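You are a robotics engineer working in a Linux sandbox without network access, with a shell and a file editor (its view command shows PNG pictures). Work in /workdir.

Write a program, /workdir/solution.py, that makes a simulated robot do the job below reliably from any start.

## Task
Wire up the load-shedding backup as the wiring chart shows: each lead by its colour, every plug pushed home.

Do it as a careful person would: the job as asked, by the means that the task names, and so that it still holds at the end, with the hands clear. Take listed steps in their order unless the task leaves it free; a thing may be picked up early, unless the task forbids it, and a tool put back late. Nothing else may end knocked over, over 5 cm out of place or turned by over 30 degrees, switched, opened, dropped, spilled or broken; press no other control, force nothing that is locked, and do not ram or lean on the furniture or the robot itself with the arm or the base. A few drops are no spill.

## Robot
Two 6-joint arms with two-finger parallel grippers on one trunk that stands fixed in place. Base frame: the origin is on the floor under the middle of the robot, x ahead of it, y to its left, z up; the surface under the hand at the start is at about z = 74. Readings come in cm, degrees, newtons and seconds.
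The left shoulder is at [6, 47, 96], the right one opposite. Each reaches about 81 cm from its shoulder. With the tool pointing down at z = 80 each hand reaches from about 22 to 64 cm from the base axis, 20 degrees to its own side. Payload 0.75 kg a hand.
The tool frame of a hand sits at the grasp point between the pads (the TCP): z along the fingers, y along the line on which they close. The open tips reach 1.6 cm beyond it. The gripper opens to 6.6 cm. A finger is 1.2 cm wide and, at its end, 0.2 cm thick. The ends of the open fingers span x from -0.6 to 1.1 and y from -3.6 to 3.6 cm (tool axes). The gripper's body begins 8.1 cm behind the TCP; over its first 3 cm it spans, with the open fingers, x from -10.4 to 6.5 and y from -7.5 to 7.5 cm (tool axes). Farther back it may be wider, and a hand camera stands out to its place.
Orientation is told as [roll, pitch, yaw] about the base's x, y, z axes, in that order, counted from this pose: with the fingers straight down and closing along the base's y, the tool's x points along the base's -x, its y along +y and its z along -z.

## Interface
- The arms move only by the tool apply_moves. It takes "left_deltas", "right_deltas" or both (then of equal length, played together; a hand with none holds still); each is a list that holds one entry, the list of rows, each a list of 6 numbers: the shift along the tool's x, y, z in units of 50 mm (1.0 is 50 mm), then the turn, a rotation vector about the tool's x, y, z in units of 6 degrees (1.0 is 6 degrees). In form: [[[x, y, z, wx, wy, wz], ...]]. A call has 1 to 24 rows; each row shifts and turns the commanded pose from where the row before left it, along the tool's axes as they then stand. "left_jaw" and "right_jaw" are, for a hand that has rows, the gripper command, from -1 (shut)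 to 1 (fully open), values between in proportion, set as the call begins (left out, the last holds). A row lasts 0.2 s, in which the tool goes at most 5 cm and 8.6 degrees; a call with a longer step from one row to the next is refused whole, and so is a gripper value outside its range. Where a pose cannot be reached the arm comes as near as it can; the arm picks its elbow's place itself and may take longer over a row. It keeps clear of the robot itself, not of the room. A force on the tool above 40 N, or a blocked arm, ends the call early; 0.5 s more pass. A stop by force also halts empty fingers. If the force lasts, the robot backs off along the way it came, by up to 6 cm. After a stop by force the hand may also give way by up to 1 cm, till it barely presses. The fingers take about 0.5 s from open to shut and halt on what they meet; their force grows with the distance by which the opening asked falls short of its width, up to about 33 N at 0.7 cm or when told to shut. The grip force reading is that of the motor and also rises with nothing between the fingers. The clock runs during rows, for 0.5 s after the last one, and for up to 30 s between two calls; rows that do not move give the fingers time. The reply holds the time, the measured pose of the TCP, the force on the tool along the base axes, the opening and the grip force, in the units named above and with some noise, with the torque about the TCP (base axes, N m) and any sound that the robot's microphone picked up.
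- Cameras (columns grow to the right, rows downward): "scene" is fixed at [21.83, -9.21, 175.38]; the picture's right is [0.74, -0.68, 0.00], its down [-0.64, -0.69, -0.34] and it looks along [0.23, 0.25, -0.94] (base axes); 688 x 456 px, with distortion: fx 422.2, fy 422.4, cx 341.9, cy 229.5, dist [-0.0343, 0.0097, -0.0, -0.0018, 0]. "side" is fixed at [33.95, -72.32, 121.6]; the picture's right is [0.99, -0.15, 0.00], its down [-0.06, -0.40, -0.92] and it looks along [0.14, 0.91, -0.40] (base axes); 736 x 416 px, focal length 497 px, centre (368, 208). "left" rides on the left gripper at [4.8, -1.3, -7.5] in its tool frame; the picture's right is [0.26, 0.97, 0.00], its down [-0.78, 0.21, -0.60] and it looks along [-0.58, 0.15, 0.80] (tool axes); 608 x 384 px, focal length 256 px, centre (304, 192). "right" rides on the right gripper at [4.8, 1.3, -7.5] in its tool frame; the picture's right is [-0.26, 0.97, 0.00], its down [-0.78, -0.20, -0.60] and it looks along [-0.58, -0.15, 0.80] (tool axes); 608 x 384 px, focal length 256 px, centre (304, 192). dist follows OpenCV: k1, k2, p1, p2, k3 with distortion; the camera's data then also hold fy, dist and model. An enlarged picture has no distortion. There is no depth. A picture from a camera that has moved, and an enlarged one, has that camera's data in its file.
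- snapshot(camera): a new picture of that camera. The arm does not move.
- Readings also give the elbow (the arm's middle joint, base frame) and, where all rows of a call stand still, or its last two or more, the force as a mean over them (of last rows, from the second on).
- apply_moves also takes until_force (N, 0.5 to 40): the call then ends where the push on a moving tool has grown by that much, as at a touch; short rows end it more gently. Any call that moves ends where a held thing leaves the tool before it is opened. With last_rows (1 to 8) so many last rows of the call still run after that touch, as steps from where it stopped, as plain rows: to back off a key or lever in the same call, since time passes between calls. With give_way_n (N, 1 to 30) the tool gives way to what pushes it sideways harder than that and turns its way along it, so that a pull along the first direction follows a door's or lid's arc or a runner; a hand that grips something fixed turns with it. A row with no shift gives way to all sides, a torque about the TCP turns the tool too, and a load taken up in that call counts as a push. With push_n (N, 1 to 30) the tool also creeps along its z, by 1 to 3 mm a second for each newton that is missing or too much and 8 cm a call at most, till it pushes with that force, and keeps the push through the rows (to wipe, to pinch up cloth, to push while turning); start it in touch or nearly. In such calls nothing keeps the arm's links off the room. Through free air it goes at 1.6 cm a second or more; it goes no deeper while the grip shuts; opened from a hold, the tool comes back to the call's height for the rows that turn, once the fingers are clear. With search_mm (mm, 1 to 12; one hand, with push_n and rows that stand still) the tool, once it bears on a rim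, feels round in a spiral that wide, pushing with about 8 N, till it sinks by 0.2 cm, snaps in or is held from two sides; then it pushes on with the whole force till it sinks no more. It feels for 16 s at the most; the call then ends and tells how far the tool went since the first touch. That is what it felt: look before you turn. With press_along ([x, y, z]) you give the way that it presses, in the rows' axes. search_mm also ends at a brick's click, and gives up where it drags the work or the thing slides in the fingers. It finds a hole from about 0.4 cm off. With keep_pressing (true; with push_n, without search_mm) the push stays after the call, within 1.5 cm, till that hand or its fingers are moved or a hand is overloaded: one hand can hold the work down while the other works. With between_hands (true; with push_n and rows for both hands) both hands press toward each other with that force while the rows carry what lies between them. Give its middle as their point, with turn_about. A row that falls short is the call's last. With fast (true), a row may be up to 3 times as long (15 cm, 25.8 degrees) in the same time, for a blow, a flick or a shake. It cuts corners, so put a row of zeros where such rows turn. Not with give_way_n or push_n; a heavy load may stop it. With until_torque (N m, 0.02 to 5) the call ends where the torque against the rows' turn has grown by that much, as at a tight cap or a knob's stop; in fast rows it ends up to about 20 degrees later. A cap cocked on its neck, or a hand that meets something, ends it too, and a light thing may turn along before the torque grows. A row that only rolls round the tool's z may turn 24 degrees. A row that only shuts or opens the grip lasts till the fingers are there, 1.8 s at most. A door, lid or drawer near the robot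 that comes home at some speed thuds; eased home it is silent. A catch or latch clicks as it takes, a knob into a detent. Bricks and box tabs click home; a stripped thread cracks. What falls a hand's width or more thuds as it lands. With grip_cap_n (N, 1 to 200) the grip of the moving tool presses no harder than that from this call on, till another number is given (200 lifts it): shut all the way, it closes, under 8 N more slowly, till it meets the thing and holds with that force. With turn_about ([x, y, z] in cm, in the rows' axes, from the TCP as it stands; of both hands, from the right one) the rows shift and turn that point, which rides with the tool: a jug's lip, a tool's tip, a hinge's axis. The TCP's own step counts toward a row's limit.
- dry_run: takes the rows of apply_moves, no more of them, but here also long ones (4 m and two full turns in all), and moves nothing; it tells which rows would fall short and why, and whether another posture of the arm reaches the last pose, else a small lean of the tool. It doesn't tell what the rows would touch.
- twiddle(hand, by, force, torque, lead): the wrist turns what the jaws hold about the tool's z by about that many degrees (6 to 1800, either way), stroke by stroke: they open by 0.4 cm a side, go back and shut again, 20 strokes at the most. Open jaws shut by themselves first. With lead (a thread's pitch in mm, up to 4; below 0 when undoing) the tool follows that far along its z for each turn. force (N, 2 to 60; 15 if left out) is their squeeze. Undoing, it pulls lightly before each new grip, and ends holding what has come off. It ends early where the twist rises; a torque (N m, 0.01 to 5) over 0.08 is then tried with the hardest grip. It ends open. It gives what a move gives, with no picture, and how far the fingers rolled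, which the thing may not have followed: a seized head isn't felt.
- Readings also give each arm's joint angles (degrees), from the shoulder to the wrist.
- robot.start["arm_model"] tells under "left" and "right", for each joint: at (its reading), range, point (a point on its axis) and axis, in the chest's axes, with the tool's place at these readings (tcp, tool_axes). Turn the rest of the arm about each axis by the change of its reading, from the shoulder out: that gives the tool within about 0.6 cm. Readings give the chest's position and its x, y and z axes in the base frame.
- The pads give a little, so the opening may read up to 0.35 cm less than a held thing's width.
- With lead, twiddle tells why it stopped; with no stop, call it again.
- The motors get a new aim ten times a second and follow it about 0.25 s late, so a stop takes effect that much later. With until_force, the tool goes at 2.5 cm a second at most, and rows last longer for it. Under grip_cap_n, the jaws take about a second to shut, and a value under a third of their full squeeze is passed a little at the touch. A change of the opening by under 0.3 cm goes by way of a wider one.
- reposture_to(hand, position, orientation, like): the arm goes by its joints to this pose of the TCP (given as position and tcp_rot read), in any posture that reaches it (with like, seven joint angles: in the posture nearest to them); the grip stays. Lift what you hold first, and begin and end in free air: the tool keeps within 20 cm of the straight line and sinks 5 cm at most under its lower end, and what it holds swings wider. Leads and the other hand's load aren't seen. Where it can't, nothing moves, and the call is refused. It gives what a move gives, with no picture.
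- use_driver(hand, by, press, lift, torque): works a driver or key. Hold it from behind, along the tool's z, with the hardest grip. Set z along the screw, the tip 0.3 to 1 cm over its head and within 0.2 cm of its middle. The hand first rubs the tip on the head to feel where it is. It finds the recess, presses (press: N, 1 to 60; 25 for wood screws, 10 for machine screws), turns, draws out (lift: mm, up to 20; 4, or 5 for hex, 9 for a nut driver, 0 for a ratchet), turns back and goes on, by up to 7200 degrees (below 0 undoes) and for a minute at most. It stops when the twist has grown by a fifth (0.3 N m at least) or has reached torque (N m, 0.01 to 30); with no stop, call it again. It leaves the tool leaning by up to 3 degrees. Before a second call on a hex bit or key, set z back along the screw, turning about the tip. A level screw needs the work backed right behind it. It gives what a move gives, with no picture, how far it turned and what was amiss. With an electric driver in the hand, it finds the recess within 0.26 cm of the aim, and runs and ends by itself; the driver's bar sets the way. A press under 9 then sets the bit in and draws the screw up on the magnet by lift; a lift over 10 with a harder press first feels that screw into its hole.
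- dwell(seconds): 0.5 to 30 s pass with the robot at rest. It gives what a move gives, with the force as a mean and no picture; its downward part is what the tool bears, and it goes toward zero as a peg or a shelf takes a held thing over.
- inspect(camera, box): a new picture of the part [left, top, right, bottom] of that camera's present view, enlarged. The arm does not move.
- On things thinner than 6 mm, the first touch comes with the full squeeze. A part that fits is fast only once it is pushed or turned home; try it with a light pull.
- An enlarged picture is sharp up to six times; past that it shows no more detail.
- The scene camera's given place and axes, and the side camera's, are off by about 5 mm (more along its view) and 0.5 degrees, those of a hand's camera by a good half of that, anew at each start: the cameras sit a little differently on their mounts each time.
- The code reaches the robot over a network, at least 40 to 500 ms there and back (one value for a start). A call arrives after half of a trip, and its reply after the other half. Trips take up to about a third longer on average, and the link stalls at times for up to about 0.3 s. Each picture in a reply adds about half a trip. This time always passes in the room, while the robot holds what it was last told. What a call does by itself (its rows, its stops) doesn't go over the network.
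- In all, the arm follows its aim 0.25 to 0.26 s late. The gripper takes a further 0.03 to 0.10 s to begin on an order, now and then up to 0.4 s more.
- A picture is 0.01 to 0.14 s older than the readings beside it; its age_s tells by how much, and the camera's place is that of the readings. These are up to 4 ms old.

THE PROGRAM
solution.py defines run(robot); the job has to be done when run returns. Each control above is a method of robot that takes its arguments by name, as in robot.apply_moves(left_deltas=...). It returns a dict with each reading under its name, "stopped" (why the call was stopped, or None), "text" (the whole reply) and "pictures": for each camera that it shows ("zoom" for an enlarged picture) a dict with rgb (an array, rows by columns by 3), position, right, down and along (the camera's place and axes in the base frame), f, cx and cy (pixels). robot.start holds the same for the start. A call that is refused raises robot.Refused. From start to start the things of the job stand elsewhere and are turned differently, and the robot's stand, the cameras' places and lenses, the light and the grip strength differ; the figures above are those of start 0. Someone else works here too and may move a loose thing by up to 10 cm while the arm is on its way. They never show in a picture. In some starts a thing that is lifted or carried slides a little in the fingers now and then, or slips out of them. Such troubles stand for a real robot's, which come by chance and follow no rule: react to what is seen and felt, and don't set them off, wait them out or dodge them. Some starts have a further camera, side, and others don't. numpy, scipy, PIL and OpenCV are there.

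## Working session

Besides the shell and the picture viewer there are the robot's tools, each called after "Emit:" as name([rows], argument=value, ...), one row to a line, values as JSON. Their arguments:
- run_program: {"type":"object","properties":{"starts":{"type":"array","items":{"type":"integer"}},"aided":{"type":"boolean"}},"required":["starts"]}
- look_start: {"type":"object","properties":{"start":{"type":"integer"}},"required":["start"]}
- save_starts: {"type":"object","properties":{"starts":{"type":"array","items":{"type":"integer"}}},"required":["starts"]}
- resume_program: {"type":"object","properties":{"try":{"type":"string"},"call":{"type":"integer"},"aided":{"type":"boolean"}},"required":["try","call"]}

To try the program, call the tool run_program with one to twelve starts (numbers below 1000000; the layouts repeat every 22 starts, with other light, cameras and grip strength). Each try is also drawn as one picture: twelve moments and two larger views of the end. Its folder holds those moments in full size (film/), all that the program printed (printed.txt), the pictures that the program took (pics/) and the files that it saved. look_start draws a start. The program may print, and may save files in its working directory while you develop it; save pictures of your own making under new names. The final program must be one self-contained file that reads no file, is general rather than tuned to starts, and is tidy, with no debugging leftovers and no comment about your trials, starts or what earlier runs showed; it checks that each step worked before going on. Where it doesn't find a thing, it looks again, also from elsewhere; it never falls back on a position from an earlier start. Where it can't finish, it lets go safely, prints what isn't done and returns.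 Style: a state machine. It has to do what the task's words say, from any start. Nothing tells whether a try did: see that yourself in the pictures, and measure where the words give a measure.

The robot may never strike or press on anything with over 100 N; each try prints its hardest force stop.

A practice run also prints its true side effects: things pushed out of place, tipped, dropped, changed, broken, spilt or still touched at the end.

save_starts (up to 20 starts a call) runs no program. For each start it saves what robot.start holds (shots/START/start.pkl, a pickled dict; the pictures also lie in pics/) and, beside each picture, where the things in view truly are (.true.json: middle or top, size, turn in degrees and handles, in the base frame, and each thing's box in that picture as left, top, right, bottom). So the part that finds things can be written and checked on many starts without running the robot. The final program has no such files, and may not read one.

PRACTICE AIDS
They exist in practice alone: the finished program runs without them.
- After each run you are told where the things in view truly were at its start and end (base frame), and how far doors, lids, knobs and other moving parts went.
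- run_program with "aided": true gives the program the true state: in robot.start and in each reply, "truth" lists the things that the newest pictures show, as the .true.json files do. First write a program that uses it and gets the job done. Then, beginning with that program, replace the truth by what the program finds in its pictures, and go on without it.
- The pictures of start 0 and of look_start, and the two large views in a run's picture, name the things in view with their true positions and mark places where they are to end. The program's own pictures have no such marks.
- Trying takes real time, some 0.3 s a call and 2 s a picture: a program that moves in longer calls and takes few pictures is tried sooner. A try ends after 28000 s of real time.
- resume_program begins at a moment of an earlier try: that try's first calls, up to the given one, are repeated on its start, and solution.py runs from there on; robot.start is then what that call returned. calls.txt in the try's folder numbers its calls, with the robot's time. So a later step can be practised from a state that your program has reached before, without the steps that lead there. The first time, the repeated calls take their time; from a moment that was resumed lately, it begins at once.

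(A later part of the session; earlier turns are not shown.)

View /workdir/runs/038_start226/film.png

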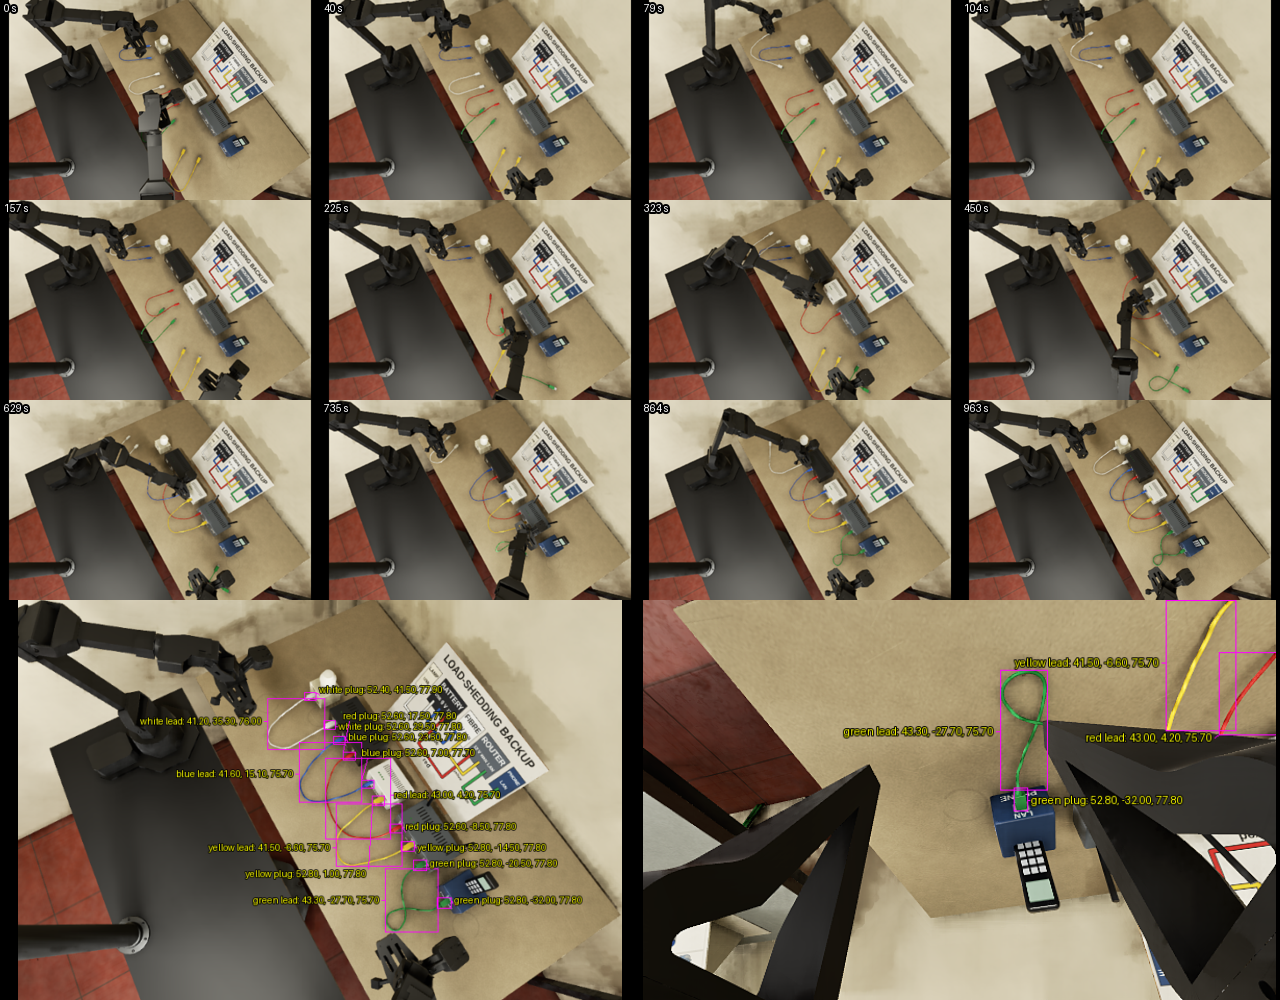

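```bash
cd /workdir && for s in 226 233 229 223; do echo $s; ls runs/038_start$s/pics | grep png | tail -16 | tr '\n' ' '; echo; done; cat tmp/mont.py; grep -v -E "apply_moves$|inspect$|snapshot$" runs/038_start226/calls.txt | head; grep -v -E "apply_moves$|inspect$|snapshot$" runs/038_start225/calls.txt | head
```

```text
226
606_left.png 607_zoom.png 609_left.png 610_zoom.png 611_zoom.png 612_zoom.png 614_left.png 615_left.png 616_zoom.png 617_zoom.png 620_right.png 621_zoom.png 622_zoom.png 623_zoom.png 626_right.png 627_zoom.png 
233
535_left.png 536_zoom.png 538_left.png 539_zoom.png 540_zoom.png 541_zoom.png 544_right.png 545_right.png 546_zoom.png 547_zoom.png 549_right.png 550_zoom.png 551_zoom.png 552_zoom.png 554_right.png 555_zoom.png 
229
593_zoom.png 595_left.png 596_zoom.png 597_zoom.png 598_zoom.png 601_right.png 602_right.png 603_zoom.png 604_zoom.png 606_right.png 607_right.png 608_zoom.png 609_zoom.png 610_zoom.png 612_right.png 613_zoom.png 
223
560_zoom.png 562_left.png 563_left.png 564_zoom.png 565_zoom.png 566_zoom.png 568_left.png 569_zoom.png 570_zoom.png 573_right.png 574_right.png 575_zoom.png 576_zoom.png 577_zoom.png 579_right.png 580_zoom.png 
import sys,cv2,numpy as np
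def mont(ims,cols,out,scale=1):
    h=max(i.shape[0] for i in ims); w=max(i.shape[1] for i in ims)
    rows=(len(ims)+cols-1)//cols
    M=np.zeros((rows*h,cols*w,3),np.uint8)
    for k,i in enumerate(ims):
        M[(k//cols)*h:(k//cols)*h+i.shape[0],(k%cols)*w:(k%cols)*w+i.shape[1]]=i
    if scale!=1: M=cv2.resize(M,None,fx=scale,fy=scale,interpolation=cv2.INTER_AREA if scale<1 else cv2.INTER_CUBIC)
    cv2.imwrite(out,M)
if __name__=='__main__':
    out=sys.argv[1]; cols=int(sys.argv[2]); sc=float(sys.argv[3])
    ims=[]
    for f in sys.argv[4:]:
        i=cv2.imread(f); cv2.putText(i,f[-34:],(3,14),0,0.45,(255,0,255),1); ims.append(i)
    mont(ims,cols,out,sc)
```

```bash
cd /workdir && python3 tmp/mont.py tmp/m.jpg 3 0.7 runs/038_start226/pics/607_zoom.png runs/038_start226/pics/610_zoom.png runs/038_start226/pics/616_zoom.png runs/038_start233/pics/536_zoom.png runs/038_start233/pics/546_zoom.png runs/038_start229/pics/603_zoom.png runs/038_start223/pics/575_zoom.png runs/038_start223/pics/569_zoom.png runs/038_start229/pics/593_zoom.png
```

```text
(no output)
```

View /workdir/tmp/m.jpg

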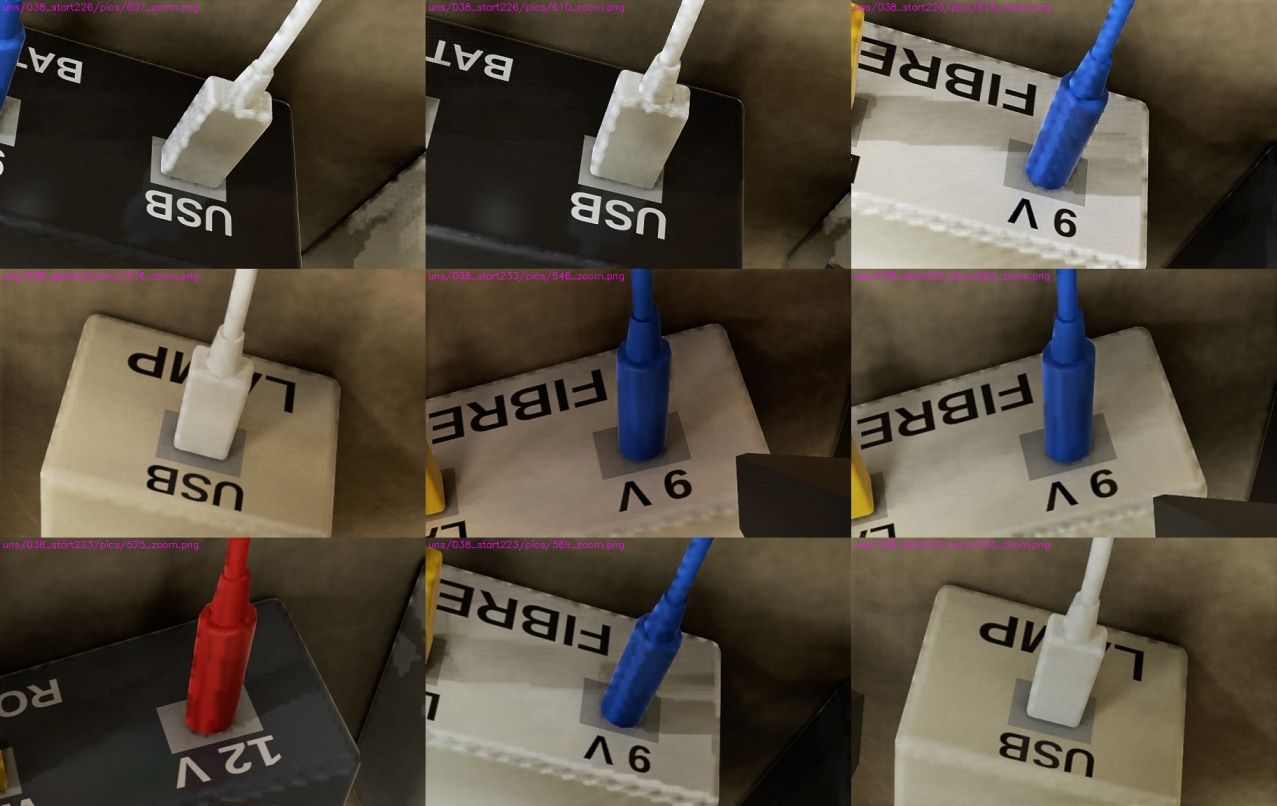

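Emit:
run_program(starts=[234,235,236,237,238,239,240,241,242,243,268,270])

```text
start 234: the program ran to its end; ended at 807 s after 521 calls; force stops 0; side effects: none; picture: runs/039_start234/film.png
truly, at the start (base frame, cm): blue lead middle [29.1, 36.8, 74.2]; blue plug middle [41.6, 36.8, 74.6], turned -111.0 degrees; blue plug middle [38.3, 28.2, 74.6], turned -111.0 degrees; white lead middle [27.2, 19.7, 74.2]; white plug middle [39.4, 21.2, 74.4], turned -103.0 degrees; white plug middle [37.5, 13.1, 74.5], turned -104.0 degrees; red lead middle [31.9, 7.4, 74.2]; red plug middle [44.0, 4.4, 74.6], turned -126.0 degrees; red plug middle [38.6, -3.1, 74.6], turned -126.0 degrees; green lead middle [29.4, -14.7, 74.3]; green plug middle [40.1, -8.2, 74.6], turned -79.0 degrees; green plug middle [42.0, -17.2, 74.6], turned -80.0 degrees; yellow lead middle [27.6, -26.2, 74.3]; yellow plug middle [40.4, -25.6, 74.6], turned -110.0 degrees; yellow plug middle [37.2, -34.3, 74.6], turned -110.0 degrees; wiring chart middle [73.8, 8.0, 87.3], turned -94.0 degrees
truly, at the end (base frame, cm): blue lead middle [36.6, 10.1, 75.8]; blue plug middle [47.6, 18.5, 77.8], turned -90.0 degrees; blue plug middle [47.6, 2.0, 77.8], turned -90.0 degrees; white lead middle [36.3, 30.2, 75.9]; white plug middle [47.5, 36.5, 77.8], turned -90.0 degrees; white plug middle [47.6, 24.5, 77.8], turned -90.0 degrees; red lead middle [38.0, -0.3, 75.8]; red plug middle [47.6, 12.5, 77.8], turned -90.0 degrees; red plug middle [47.6, -13.5, 77.8], turned -91.0 degrees; green lead middle [36.3, -31.1, 75.8]; green plug middle [47.8, -25.5, 77.8], turned -90.0 degrees; green plug middle [47.8, -37.0, 77.8], turned -90.0 degrees; yellow lead middle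 [36.5, -11.6, 75.8]; yellow plug middle [47.8, -4.0, 77.8], turned -90.0 degrees; yellow plug middle [47.8, -19.5, 77.8], turned -90.0 degrees

start 235: the program ran to its end; ended at 1028 s after 620 calls; force stops 0; side effects: none; picture: runs/039_start235/film.png
truly, at the start (base frame, cm): blue lead middle [33.1, 22.4, 74.2]; blue plug middle [41.0, 32.0, 74.6], turned -61.0 degrees; blue plug middle [45.5, 23.9, 74.6], turned -61.0 degrees; white lead middle [33.8, 9.0, 74.2]; white plug middle [45.5, 13.0, 74.4], turned -93.0 degrees; white plug middle [45.2, 3.8, 74.5], turned -93.0 degrees; red lead middle [30.7, 3.9, 74.3]; red plug middle [42.0, 9.3, 74.6], turned -85.0 degrees; red plug middle [42.6, 0.1, 74.6], turned -87.0 degrees; green lead middle [35.8, -20.0, 74.3]; green plug middle [46.6, -13.3, 74.6], turned -80.0 degrees; green plug middle [48.2, -22.4, 74.6], turned -80.0 degrees; yellow lead middle [34.0, -33.5, 74.3]; yellow plug middle [46.6, -35.0, 74.6], turned -118.0 degrees; yellow plug middle [42.2, -43.1, 74.6], turned -118.0 degrees
truly, at the end (base frame, cm): blue lead middle [41.5, 5.4, 76.0]; blue plug middle [52.6, 13.5, 77.8], turned -90.0 degrees; blue plug middle [52.5, -2.9, 77.8], turned -93.0 degrees; white lead middle [42.9, 25.2, 76.0]; white plug middle [52.5, 31.5, 77.8], turned 90.0 degrees; white plug middle [52.6, 19.5, 77.8], turned 90.0 degrees; red lead middle [43.0, -5.4, 75.8]; red plug middle [52.6, 7.5, 77.8], turned -89.0 degrees; red plug middle [52.6, -18.5, 77.8], turned -91.0 degrees; green lead middle [41.3, -35.9, 75.9]; green plug middle [52.8, -30.5, 77.8], turned -90.0 degrees; green plug middle [52.8, -42.0, 77.8], turned -90.0 degrees; yellow lead middle [41.5, -16.7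, 75.7]; yellow plug middle [52.8, -9.0, 77.8], turned -90.0 degrees; yellow plug middle [52.8, -24.5, 77.8], turned -90.0 degrees
Setback: the white cord lies free nowhere within reach.
Setback: the fingers shut to 0.0 cm, not on the white lead.
Setback: the fingers shut to 0.0 cm, not on the white lead.
Setback: the fingers shut to 0.0 cm, not on the white lead.
Setback: the fingers shut to 0.0 cm, not on the white lead.
Setback: the white plug has slid in the fingers.

start 236: the program ran to its end; ended at 743 s after 500 calls; force stops 0; side effects: none; picture: runs/039_start236/film.png
truly, at the start (base frame, cm): blue lead middle [30.2, 18.5, 74.2]; blue plug middle [41.4, 23.8, 74.6], turned -86.0 degrees; blue plug middle [42.2, 14.5, 74.6], turned -83.0 degrees; white lead middle [33.7, 11.0, 74.3]; white plug middle [43.3, 19.0, 74.4], turned -67.0 degrees; white plug middle [46.1, 10.3, 74.5], turned -75.0 degrees; red lead middle [34.7, 0.0, 74.2]; red plug middle [47.4, 1.3, 74.6], turned -105.0 degrees; red plug middle [44.4, -7.4, 74.6], turned -107.0 degrees; green lead middle [34.7, -11.6, 74.3]; green plug middle [47.0, -14.5, 74.6], turned -125.0 degrees; green plug middle [41.8, -22.0, 74.6], turned -125.0 degrees; yellow lead middle [36.5, -36.2, 74.3]; yellow plug middle [47.8, -30.6, 74.6], turned -85.0 degrees; yellow plug middle [48.6, -39.8, 74.6], turned -85.0 degrees
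truly, at the end (base frame, cm): blue lead middle [41.5, 10.2, 75.9]; blue plug middle [52.6, 18.5, 77.8], turned -89.0 degrees; blue plug middle [52.6, 2.1, 77.8], turned -93.0 degrees; white lead middle [41.3, 30.2, 76.0]; white plug middle [52.5, 36.5, 77.8], turned -90.0 degrees; white plug middle [52.6, 24.5, 77.8], turned -90.0 degrees; red lead middle [42.9, -0.4, 75.8]; red plug middle [52.6, 12.5, 77.8], turned -90.0 degrees; red plug middle [52.6, -13.5, 77.8], turned -90.0 degrees; green lead middle [41.3, -31.0, 75.8]; green plug middle [52.8, -25.5, 77.8], turned -90.0 degrees; green plug middle [52.8, -37.0, 77.8], turned -90.0 degrees; yellow lead middle [41.5, -11.6, 75.7]; yellow plug middle [52.8, -4.0, 77.8], turned -90.0 degrees; yellow plug middle [52.8, -19.5, 77.8], turned -90.0 degrees

start 237: the program ran to its end; ended at 943 s after 594 calls; force stops 0; side effects: none; picture: runs/039_start237/film.png
truly, at the start (base frame, cm): blue lead middle [37.7, 28.3, 74.2]; blue plug middle [49.1, 33.3, 74.6], turned -88.0 degrees; blue plug middle [49.5, 24.1, 74.6], turned -88.0 degrees; white lead middle [31.1, 4.1, 74.4]; white plug middle [41.5, 11.3, 74.4], turned -75.0 degrees; white plug middle [43.0, 2.5, 74.5], turned -74.0 degrees; red lead middle [31.2, -6.1, 74.4]; red plug middle [42.5, -3.6, 74.6], turned -103.0 degrees; red plug middle [42.8, -12.3, 74.6], turned -101.0 degrees; green lead middle [27.8, -24.5, 74.2]; green plug middle [38.3, -17.3, 74.6], turned -77.0 degrees; green plug middle [40.4, -26.3, 74.6], turned -77.0 degrees; yellow lead middle [30.2, -50.0, 74.3]; yellow plug middle [37.7, -39.9, 74.6], turned -58.0 degrees; yellow plug middle [42.6, -47.6, 74.6], turned -58.0 degrees
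truly, at the end (base frame, cm): blue lead middle [41.6, 0.3, 75.7]; blue plug middle [52.6, 8.5, 77.8], turned -90.0 degrees; blue plug middle [52.6, -8.0, 77.8], turned -90.0 degrees; white lead middle [41.4, 19.5, 76.1]; white plug middle [52.4, 26.5, 78.0], turned -90.0 degrees; white plug middle [52.6, 14.5, 77.8], turned -90.0 degrees; red lead middle [43.1, -10.2, 76.1]; red plug middle [52.6, -23.5, 77.8], turned 90.0 degrees; red plug middle [52.6, 2.6, 77.8], turned 88.0 degrees; green lead middle [41.3, -41.1, 75.7]; green plug middle [52.8, -35.5, 77.7], turned -89.0 degrees; green plug middle [52.8, -47.0, 77.8], turned -90.0 degrees; yellow lead middle [41.5, -21.6, 75.8]; yellow plug middle [52.8, -14.0, 77.8], turned -90.0 degrees; yellow plug middle [52.8, -29.5, 77.8], turned -90.0 degrees

start 238: the program ran to its end; ended at 883 s after 577 calls; force stops 1, the hardest at 40 N; side effects: none; picture: runs/039_start238/film.png
truly, at the start (base frame, cm): blue lead middle [28.8, 47.9, 74.2]; blue plug middle [41.1, 49.8, 74.6], turned -103.0 degrees; blue plug middle [39.1, 40.8, 74.6], turned -103.0 degrees; white lead middle [27.3, 33.4, 74.2]; white plug middle [39.6, 32.2, 74.4], turned -117.0 degrees; white plug middle [35.5, 24.0, 74.5], turned -117.0 degrees; red lead middle [27.3, 7.9, 74.2]; red plug middle [35.6, 17.2, 74.6], turned -64.0 degrees; red plug middle [39.7, 9.0, 74.6], turned -64.0 degrees; green lead middle [30.7, -11.2, 74.3]; green plug middle [37.7, -0.7, 74.6], turned -55.0 degrees; green plug middle [43.0, -8.2, 74.6], turned -55.0 degrees; yellow lead middle [31.9, -32.4, 74.3]; yellow plug middle [38.3, -21.5, 74.6], turned -52.0 degrees; yellow plug middle [44.0, -28.7, 74.6], turned -52.0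 degrees; wiring chart middle [75.7, 21.6, 87.3], turned -87.0 degrees
truly, at the end (base frame, cm): blue lead middle [36.6, 20.2, 75.8]; blue plug middle [47.6, 28.5, 77.8], turned -90.0 degrees; blue plug middle [47.6, 12.0, 77.8], turned -90.0 degrees; white lead middle [36.3, 40.3, 75.9]; white plug middle [47.5, 46.5, 77.8], turned -90.0 degrees; white plug middle [47.6, 34.5, 77.8], turned -90.0 degrees; red lead middle [37.9, 9.5, 75.8]; red plug middle [47.6, 22.5, 77.8], turned -89.0 degrees; red plug middle [47.5, -3.4, 77.8], turned -93.0 degrees; green lead middle [36.3, -21.1, 75.8]; green plug middle [47.8, -15.5, 77.8], turned -90.0 degrees; green plug middle [47.8, -27.0, 77.8], turned -90.0 degrees; yellow lead middle [36.5, -1.6, 75.8]; yellow plug middle [47.8, 6.0, 77.8], turned -90.0 degrees; yellow plug middle [47.8, -9.5, 77.8], turned -90.0 degrees
Setback: the right arm was stopped in row 1 (right hand): the force on the tool passed its limit at 40 N (the readings are from after the stop); the commanded pose is now the measured one.

start 239: the program ran to its end; ended at 894 s after 561 calls; force stops 1, the hardest at 40 N; side effects: none; picture: runs/039_start239/film.png
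truly, at the start (base frame, cm): blue lead middle [36.3, 30.2, 74.2]; blue plug middle [46.5, 37.4, 74.6], turned -76.0 degrees; blue plug middle [48.7, 28.5, 74.6], turned -76.0 degrees; white lead middle [31.9, 9.8, 74.2]; white plug middle [41.2, 17.9, 74.4], turned -71.0 degrees; white plug middle [44.4, 9.3, 74.5], turned -71.0 degrees; red lead middle [30.4, -3.1, 74.2]; red plug middle [40.6, 4.2, 74.6], turned -76.0 degrees; red plug middle [42.8, -4.8, 74.6], turned -76.0 degrees; green lead middle [31.4, -17.2, 74.3]; green plug middle [42.0, -10.3, 74.6], turned -78.0 degrees; green plug middle [43.9, -19.3, 74.6], turned -78.0 degrees; yellow lead middle [34.7, -28.7, 74.3]; yellow plug middle [46.8, -25.1, 74.6], turned -95.0 degrees; yellow plug middle [46.1, -34.3, 74.6], turned -95.0 degrees
truly, at the end (base frame, cm): blue lead middle [41.5, 10.3, 75.8]; blue plug middle [52.6, 18.5, 77.8], turned -90.0 degrees; blue plug middle [52.6, 2.1, 77.8], turned -93.0 degrees; white lead middle [41.3, 30.2, 75.9]; white plug middle [52.5, 36.5, 77.8], turned -90.0 degrees; white plug middle [52.6, 24.5, 77.8], turned -90.0 degrees; red lead middle [42.9, -0.4, 75.7]; red plug middle [52.6, 12.5, 77.8], turned -90.0 degrees; red plug middle [52.6, -13.5, 77.8], turned -91.0 degrees; green lead middle [41.3, -31.0, 75.8]; green plug middle [52.8, -25.5, 77.8], turned -90.0 degrees; green plug middle [52.8, -37.0, 77.8], turned -90.0 degrees; yellow lead middle [41.5, -11.6, 75.8]; yellow plug middle [52.8, -4.0, 77.8], turned -90.0 degrees; yellow plug middle [52.8, -19.5, 77.8], turned -90.0 degrees
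The blue plug is not surely home in FIBRE 9 V.
Setback: the right arm was stopped in row 1 (right hand): the force on the tool passed its limit at 40 N (the readings are from after the stop); the commanded pose is now the measured one.

start 240: the program ran to its end; ended at 800 s after 516 calls; force stops 1, the hardest at 40 N; side effects: none; picture: runs/039_start240/film.png
truly, at the start (base frame, cm): blue lead middle [35.0, 31.7, 74.3]; blue plug middle [42.3, 41.7, 74.6], turned -55.0 degrees; blue plug middle [47.4, 34.0, 74.6], turned -59.0 degrees; white lead middle [33.8, 23.1, 74.3]; white plug middle [45.3, 26.3, 74.5], turned -99.0 degrees; white plug middle [45.4, 18.1, 74.5], turned -93.0 degrees; red lead middle [36.3, 11.7, 74.2]; red plug middle [48.6, 14.3, 74.6], turned -99.0 degrees; red plug middle [47.0, 5.2, 74.6], turned -99.0 degrees; green lead middle [28.9, -10.1, 74.3]; green plug middle [37.5, -0.8, 74.6], turned -64.0 degrees; green plug middle [41.5, -9.0, 74.6], turned -64.0 degrees; yellow lead middle [26.9, -22.6, 74.2]; yellow plug middle [37.7, -16.0, 74.6], turned -80.0 degrees; yellow plug middle [39.3, -25.0, 74.6], turned -80.0 degrees
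truly, at the end (base frame, cm): blue lead middle [41.6, 20.0, 75.8]; blue plug middle [52.6, 28.5, 77.8], turned -89.0 degrees; blue plug middle [52.6, 12.0, 77.8], turned -90.0 degrees; white lead middle [41.4, 39.7, 75.8]; white plug middle [52.6, 34.5, 77.8], turned -90.0 degrees; red lead middle [42.9, 9.5, 75.7]; red plug middle [52.6, 22.5, 77.8], turned -89.0 degrees; red plug middle [52.6, -3.4, 77.8], turned -93.0 degrees; green lead middle [41.3, -20.9, 75.8]; green plug middle [52.8, -15.5, 77.8], turned -90.0 degrees; green plug middle [52.8, -27.0, 77.8], turned -90.0 degrees; yellow lead middle [41.5, -1.5, 75.8]; yellow plug middle [52.8, 6.0, 77.8], turned -90.0 degrees; yellow plug middle [52.8, -9.5, 77.8], turned -90.0 degrees

start 241: the program ran to its end; ended at 950 s after 599 calls; force stops 0; side effects: none; picture: runs/039_start241/film.png
truly, at the start (base frame, cm): blue lead middle [27.9, 41.7, 74.2]; blue plug middle [40.0, 45.7, 74.6], turned -93.0 degrees; blue plug middle [39.1, 36.6, 74.6], turned -95.0 degrees; white lead middle [28.4, 42.2, 74.5]; white plug middle [41.7, 40.9, 74.4], turned -110.0 degrees; white plug middle [35.5, 32.9, 74.5], turned -116.0 degrees; red lead middle [31.3, 24.1, 74.2]; red plug middle [43.6, 22.3, 74.6], turned -120.0 degrees; red plug middle [39.0, 14.3, 74.6], turned -120.0 degrees; green lead middle [27.2, -6.3, 74.3]; green plug middle [37.8, 0.6, 74.6], turned -78.0 degrees; green plug middle [39.7, -8.4, 74.6], turned -78.0 degrees; yellow lead middle [28.3, -21.2, 74.3]; yellow plug middle [40.8, -19.1, 74.6], turned -102.0 degrees; yellow plug middle [38.9, -28.1, 74.6], turned -102.0 degrees
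truly, at the end (base frame, cm): blue lead middle [36.6, 20.1, 75.8]; blue plug middle [47.6, 28.5, 77.8], turned -90.0 degrees; blue plug middle [47.6, 12.0, 77.8], turned -90.0 degrees; white lead middle [36.3, 40.3, 75.9]; white plug middle [47.5, 46.5, 77.8], turned -90.0 degrees; white plug middle [47.6, 34.5, 77.8], turned -90.0 degrees; red lead middle [37.9, 9.5, 75.8]; red plug middle [47.6, 22.5, 77.8], turned -90.0 degrees; red plug middle [47.6, -3.4, 77.8], turned -93.0 degrees; green lead middle [36.3, -21.1, 75.8]; green plug middle [47.8, -15.5, 77.8], turned -90.0 degrees; green plug middle [47.8, -27.0, 77.8], turned -90.0 degrees; yellow lead middle [36.5, -1.6, 75.8]; yellow plug middle [47.8, 6.0, 77.8], turned -90.0 degrees; yellow plug middle [47.8, -9.5, 77.8], turned -90.0 degrees
Setback: the white plug has slid in the fingers.
Setback: the white plug has slid in the fingers.

start 242: the program ran to its end; ended at 1209 s after 697 calls; force stops 1, the hardest at 40 N; side effects: none; picture: runs/039_start242/film.png
truly, at the start (base frame, cm): blue lead middle [36.6, 37.5, 74.2]; blue plug middle [47.6, 43.4, 74.6], turned -83.0 degrees; blue plug middle [48.7, 34.3, 74.6], turned -83.0 degrees; white lead middle [35.6, 20.7, 74.2]; white plug middle [44.6, 27.9, 74.4], turned -81.0 degrees; white plug middle [48.9, 19.3, 74.5], turned -75.0 degrees; red lead middle [29.7, 18.4, 74.3]; red plug middle [40.6, 23.7, 74.6], turned -85.0 degrees; red plug middle [41.7, 16.6, 74.6], turned -77.0 degrees; green lead middle [38.1, -7.3, 74.3]; green plug middle [49.1, -1.1, 74.6], turned -82.0 degrees; green plug middle [50.4, -10.2, 74.6], turned -82.0 degrees; yellow lead middle [36.9, -12.3, 74.3]; yellow plug middle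 [48.2, -6.5, 74.6], turned -84.0 degrees; yellow plug middle [49.1, -15.6, 74.6], turned -84.0 degrees
truly, at the end (base frame, cm): blue lead middle [46.6, 20.1, 75.7]; blue plug middle [57.6, 28.5, 77.8], turned -90.0 degrees; blue plug middle [57.6, 12.0, 77.8], turned -90.0 degrees; white lead middle [49.0, 38.0, 75.8]; white plug middle [57.5, 46.5, 77.8], turned 90.0 degrees; white plug middle [57.6, 34.5, 77.8], turned 90.0 degrees; red lead middle [47.9, 9.6, 75.8]; red plug middle [57.6, 22.5, 77.8], turned -90.0 degrees; red plug middle [57.6, -3.5, 77.8], turned -89.0 degrees; green lead middle [46.3, -21.0, 75.8]; green plug middle [57.8, -15.5, 77.8], turned -90.0 degrees; green plug middle [57.8, -27.0, 77.8], turned -90.0 degrees; yellow lead middle [46.5, -1.6, 75.8]; yellow plug middle [57.8, 6.0, 77.8], turned -90.0 degrees; yellow plug middle [57.8, -9.5, 77.8], turned -90.0 degrees
Setback: the left arm was stopped in row 15 (left hand): the held thing left the tool; the commanded pose is now the measured one.
A blue plug is nowhere to be seen.

start 243: the program ran to its end; ended at 1053 s after 543 calls; force stops 0; side effects: none; picture: runs/039_start243/film.png
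truly, at the start (base frame, cm): blue lead middle [27.7, 15.0, 74.3]; blue plug middle [39.9, 17.2, 74.6], turned -100.0 degrees; blue plug middle [38.4, 8.9, 74.6], turned -101.0 degrees; white lead middle [34.7, 11.4, 74.2]; white plug middle [47.3, 12.5, 74.4], turned -106.0 degrees; white plug middle [44.2, 3.9, 74.5], turned -104.0 degrees; red lead middle [31.5, -3.6, 74.2]; red plug middle [44.0, -2.9, 74.6], turned -108.0 degrees; red plug middle [41.1, -11.6, 74.6], turned -108.0 degrees; green lead middle [32.3, -18.9, 74.3]; green plug middle [44.9, -18.6, 74.6], turned -110.0 degrees; green plug middle [41.8, -27.2, 74.6], turned -110.0 degrees; yellow lead middle [33.9, -40.1, 74.3]; yellow plug middle [45.7, -35.4, 74.6], turned -90.0 degrees; yellow plug middle [45.7, -44.6, 74.6], turned -90.0 degrees
truly, at the end (base frame, cm): blue lead middle [41.6, 0.2, 75.8]; blue plug middle [52.6, 8.5, 77.8], turned -90.0 degrees; blue plug middle [52.6, -8.0, 77.8], turned -90.0 degrees; white lead middle [43.3, 19.3, 76.0]; white plug middle [52.5, 26.5, 77.8], turned 90.0 degrees; white plug middle [52.6, 14.5, 77.8], turned 90.0 degrees; red lead middle [43.0, -10.3, 75.8]; red plug middle [52.6, 2.6, 77.8], turned -91.0 degrees; red plug middle [52.6, -23.5, 77.8], turned -90.0 degrees; green lead middle [41.3, -41.0, 75.8]; green plug middle [52.8, -35.5, 77.8], turned -90.0 degrees; green plug middle [52.8, -47.0, 77.8], turned -90.0 degrees; yellow lead middle [41.5, -21.6, 75.7]; yellow plug middle [52.8, -14.0, 77.8], turned -90.0 degrees; yellow plug middle [52.8, -29.5, 77.8], turned -90.0 degrees

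start 268: the program ran to its end; ended at 886 s after 519 calls; force stops 0; side effects: none; picture: runs/039_start268/film.png
truly, at the start (base frame, cm): blue lead middle [36.0, 23.6, 74.3]; blue plug middle [48.2, 26.1, 74.6], turned -97.0 degrees; blue plug middle [46.7, 17.1, 74.6], turned -103.0 degrees; white lead middle [36.3, 18.7, 74.2]; white plug middle [48.7, 21.1, 74.4], turned -101.0 degrees; white plug middle [46.4, 12.1, 74.5], turned -98.0 degrees; red lead middle [26.8, 9.8, 74.3]; red plug middle [36.7, 17.8, 74.7], turned -75.0 degrees; red plug middle [39.4, 7.6, 74.6], turned -76.0 degrees; green lead middle [25.6, -6.8, 74.2]; green plug middle [38.1, -8.7, 74.6], turned -120.0 degrees; green plug middle [33.5, -16.7, 74.6], turned -120.0 degrees; yellow lead middle [33.6, -24.1, 74.3]; yellow plug middle [46.2, -25.9, 74.6], turned -119.0 degrees; yellow plug middle [41.6, -33.9, 74.6], turned -119.0 degrees
truly, at the end (base frame, cm): blue lead middle [41.5, 10.3, 75.9]; blue plug middle [52.6, 18.5, 77.8], turned -90.0 degrees; blue plug middle [52.6, 2.1, 77.8], turned -93.0 degrees; white lead middle [41.3, 30.1, 76.0]; white plug middle [52.4, 36.4, 77.9], turned -89.0 degrees; white plug middle [52.6, 24.5, 77.8], turned -90.0 degrees; red lead middle [43.0, -0.4, 75.7]; red plug middle [52.6, 12.5, 77.8], turned -90.0 degrees; red plug middle [52.6, -13.5, 77.8], turned -91.0 degrees; green lead middle [41.3, -30.9, 75.8]; green plug middle [52.8, -25.5, 77.8], turned -90.0 degrees; green plug middle [52.8, -37.0, 77.8], turned -90.0 degrees; yellow lead middle [41.5, -11.6, 75.7]; yellow plug middle [52.8, -4.0, 77.8], turned -90.0 degrees; yellow plug middle [52.8, -19.5, 77.8], turned -90.0 degrees

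start 270: the program ran to its end; ended at 999 s after 562 calls; force stops 0; side effects: none; picture: runs/039_start270/film.png
truly, at the start (base frame, cm): blue lead middle [37.4, 47.6, 74.2]; blue plug middle [49.9, 47.4, 74.6], turned -112.0 degrees; blue plug middle [46.4, 38.9, 74.6], turned -112.0 degrees; white lead middle [33.1, 24.2, 74.2]; white plug middle [45.2, 26.4, 74.4], turned -102.0 degrees; white plug middle [43.5, 17.3, 74.5], turned -102.0 degrees; red lead middle [35.0, 8.5, 74.4]; red plug middle [47.0, 12.2, 74.6], turned -98.0 degrees; red plug middle [45.8, 3.1, 74.6], turned -98.0 degrees; green lead middle [25.9, -3.6, 74.2]; green plug middle [35.8, 4.2, 74.6], turned -73.0 degrees; green plug middle [38.5, -4.7, 74.6], turned -73.0 degrees; yellow lead middle [27.3, -31.9, 74.2]; yellow plug middle [34.9, -21.8, 74.6], turned -58.0 degrees; yellow plug middle [39.8, -29.6, 74.6], turned -58.0 degrees
truly, at the end (base frame, cm): blue lead middle [41.6, 15.2, 75.8]; blue plug middle [52.6, 23.5, 77.8], turned -90.0 degrees; blue plug middle [52.6, 7.0, 77.8], turned -90.0 degrees; white lead middle [41.3, 35.3, 75.9]; white plug middle [52.5, 41.5, 77.8], turned -90.0 degrees; white plug middle [52.6, 29.5, 77.8], turned -90.0 degrees; red lead middle [43.0, 4.2, 75.7]; red plug middle [52.6, 17.5, 77.8], turned -90.0 degrees; red plug middle [52.6, -8.5, 77.8], turned -90.0 degrees; green lead middle [43.2, -27.4, 75.7]; green plug middle [52.8, -32.0, 77.8], turned -90.0 degrees; green plug middle [52.8, -20.5, 77.8], turned 90.0 degrees; yellow lead middle [41.5, -6.6, 75.7]; yellow plug middle [52.8, 1.0, 77.8], turned -90.0 degrees; yellow plug middle [52.8, -14.5, 77.8], turned -90.0 degrees
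```

```bash
cd /workdir && md5sum solution.py && for s in 240 237 268; do echo $s; ls runs/039_start$s/pics | grep png | tail -22 | tr '\n' ' '; echo; done
```

```text
268f7186fd7982f2b20fd4dda0f3a4d0  solution.py
240
531_left.png 532_zoom.png 542_left.png 543_zoom.png 545_left.png 546_zoom.png 548_left.png 549_left.png 550_zoom.png 551_zoom.png 552_zoom.png 554_left.png 555_left.png 556_zoom.png 557_zoom.png 560_right.png 561_zoom.png 562_zoom.png 563_zoom.png 565_right.png 566_right.png 567_zoom.png 
237
619_zoom.png 621_left.png 622_left.png 623_zoom.png 625_left.png 626_zoom.png 628_left.png 629_zoom.png 631_left.png 632_zoom.png 633_zoom.png 634_zoom.png 637_right.png 638_right.png 639_zoom.png 640_zoom.png 642_right.png 643_zoom.png 644_zoom.png 645_zoom.png 647_right.png 648_zoom.png 
268
531_zoom.png 534_left.png 535_zoom.png 544_left.png 545_zoom.png 547_left.png 548_zoom.png 550_left.png 551_left.png 552_zoom.png 553_zoom.png 554_zoom.png 558_right.png 559_zoom.png 560_zoom.png 562_right.png 563_zoom.png 564_zoom.png 565_zoom.png 567_right.png 568_right.png 569_zoom.png 
```

View /workdir/runs/039_start240/film.png

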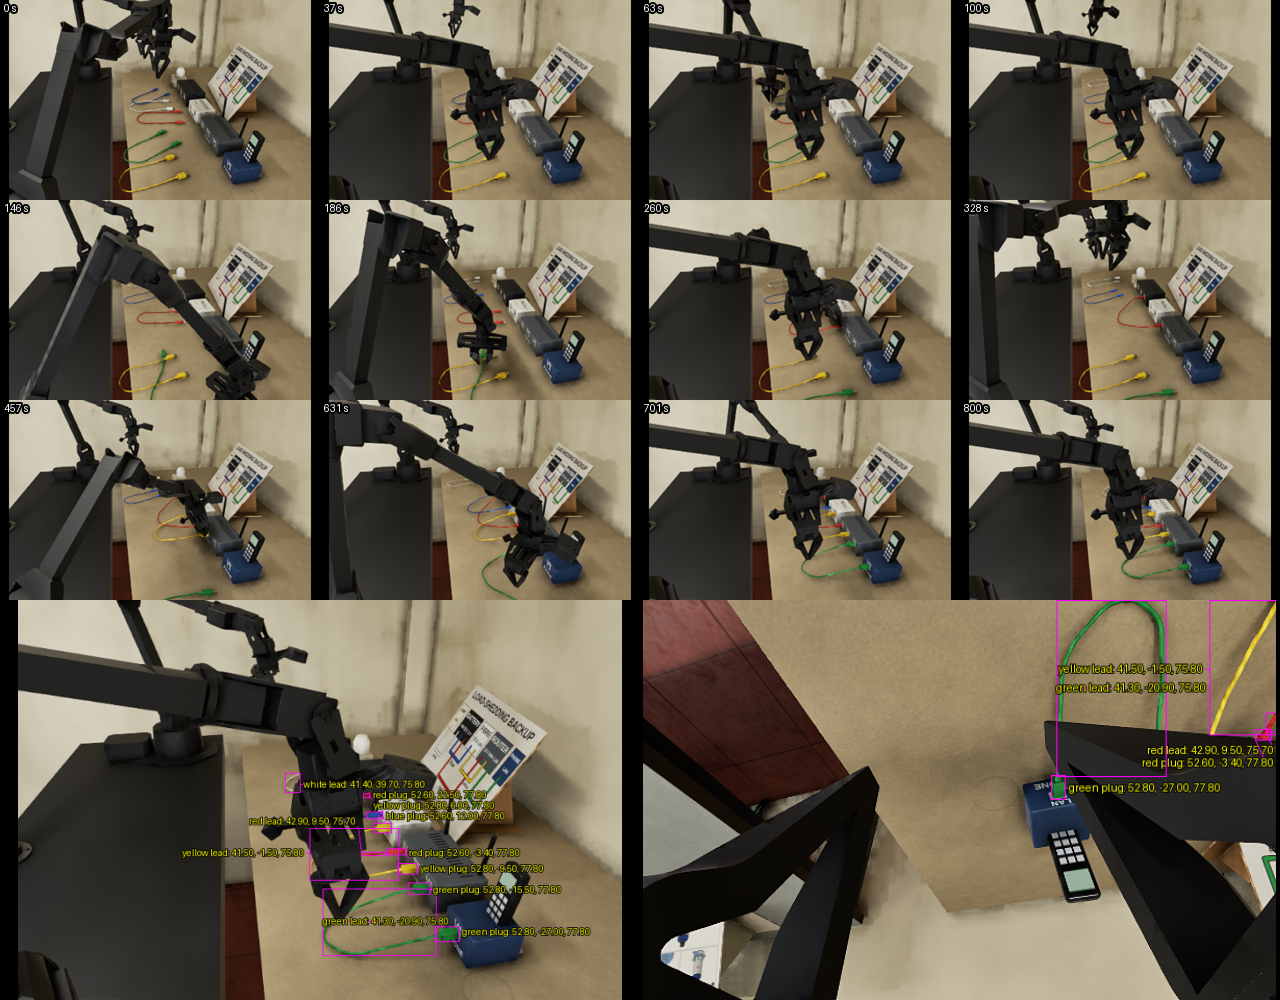

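```bash
cd /workdir && python3 tmp/mont.py tmp/m.jpg 3 0.7 runs/039_start240/pics/543_zoom.png runs/039_start240/pics/545_left.png runs/039_start240/pics/546_zoom.png runs/039_start237/pics/623_zoom.png runs/039_start237/pics/626_zoom.png runs/039_start237/pics/629_zoom.png runs/039_start268/pics/545_zoom.png runs/039_start268/pics/548_zoom.png runs/039_start240/pics/550_zoom.png
```

```text
(no output)
```

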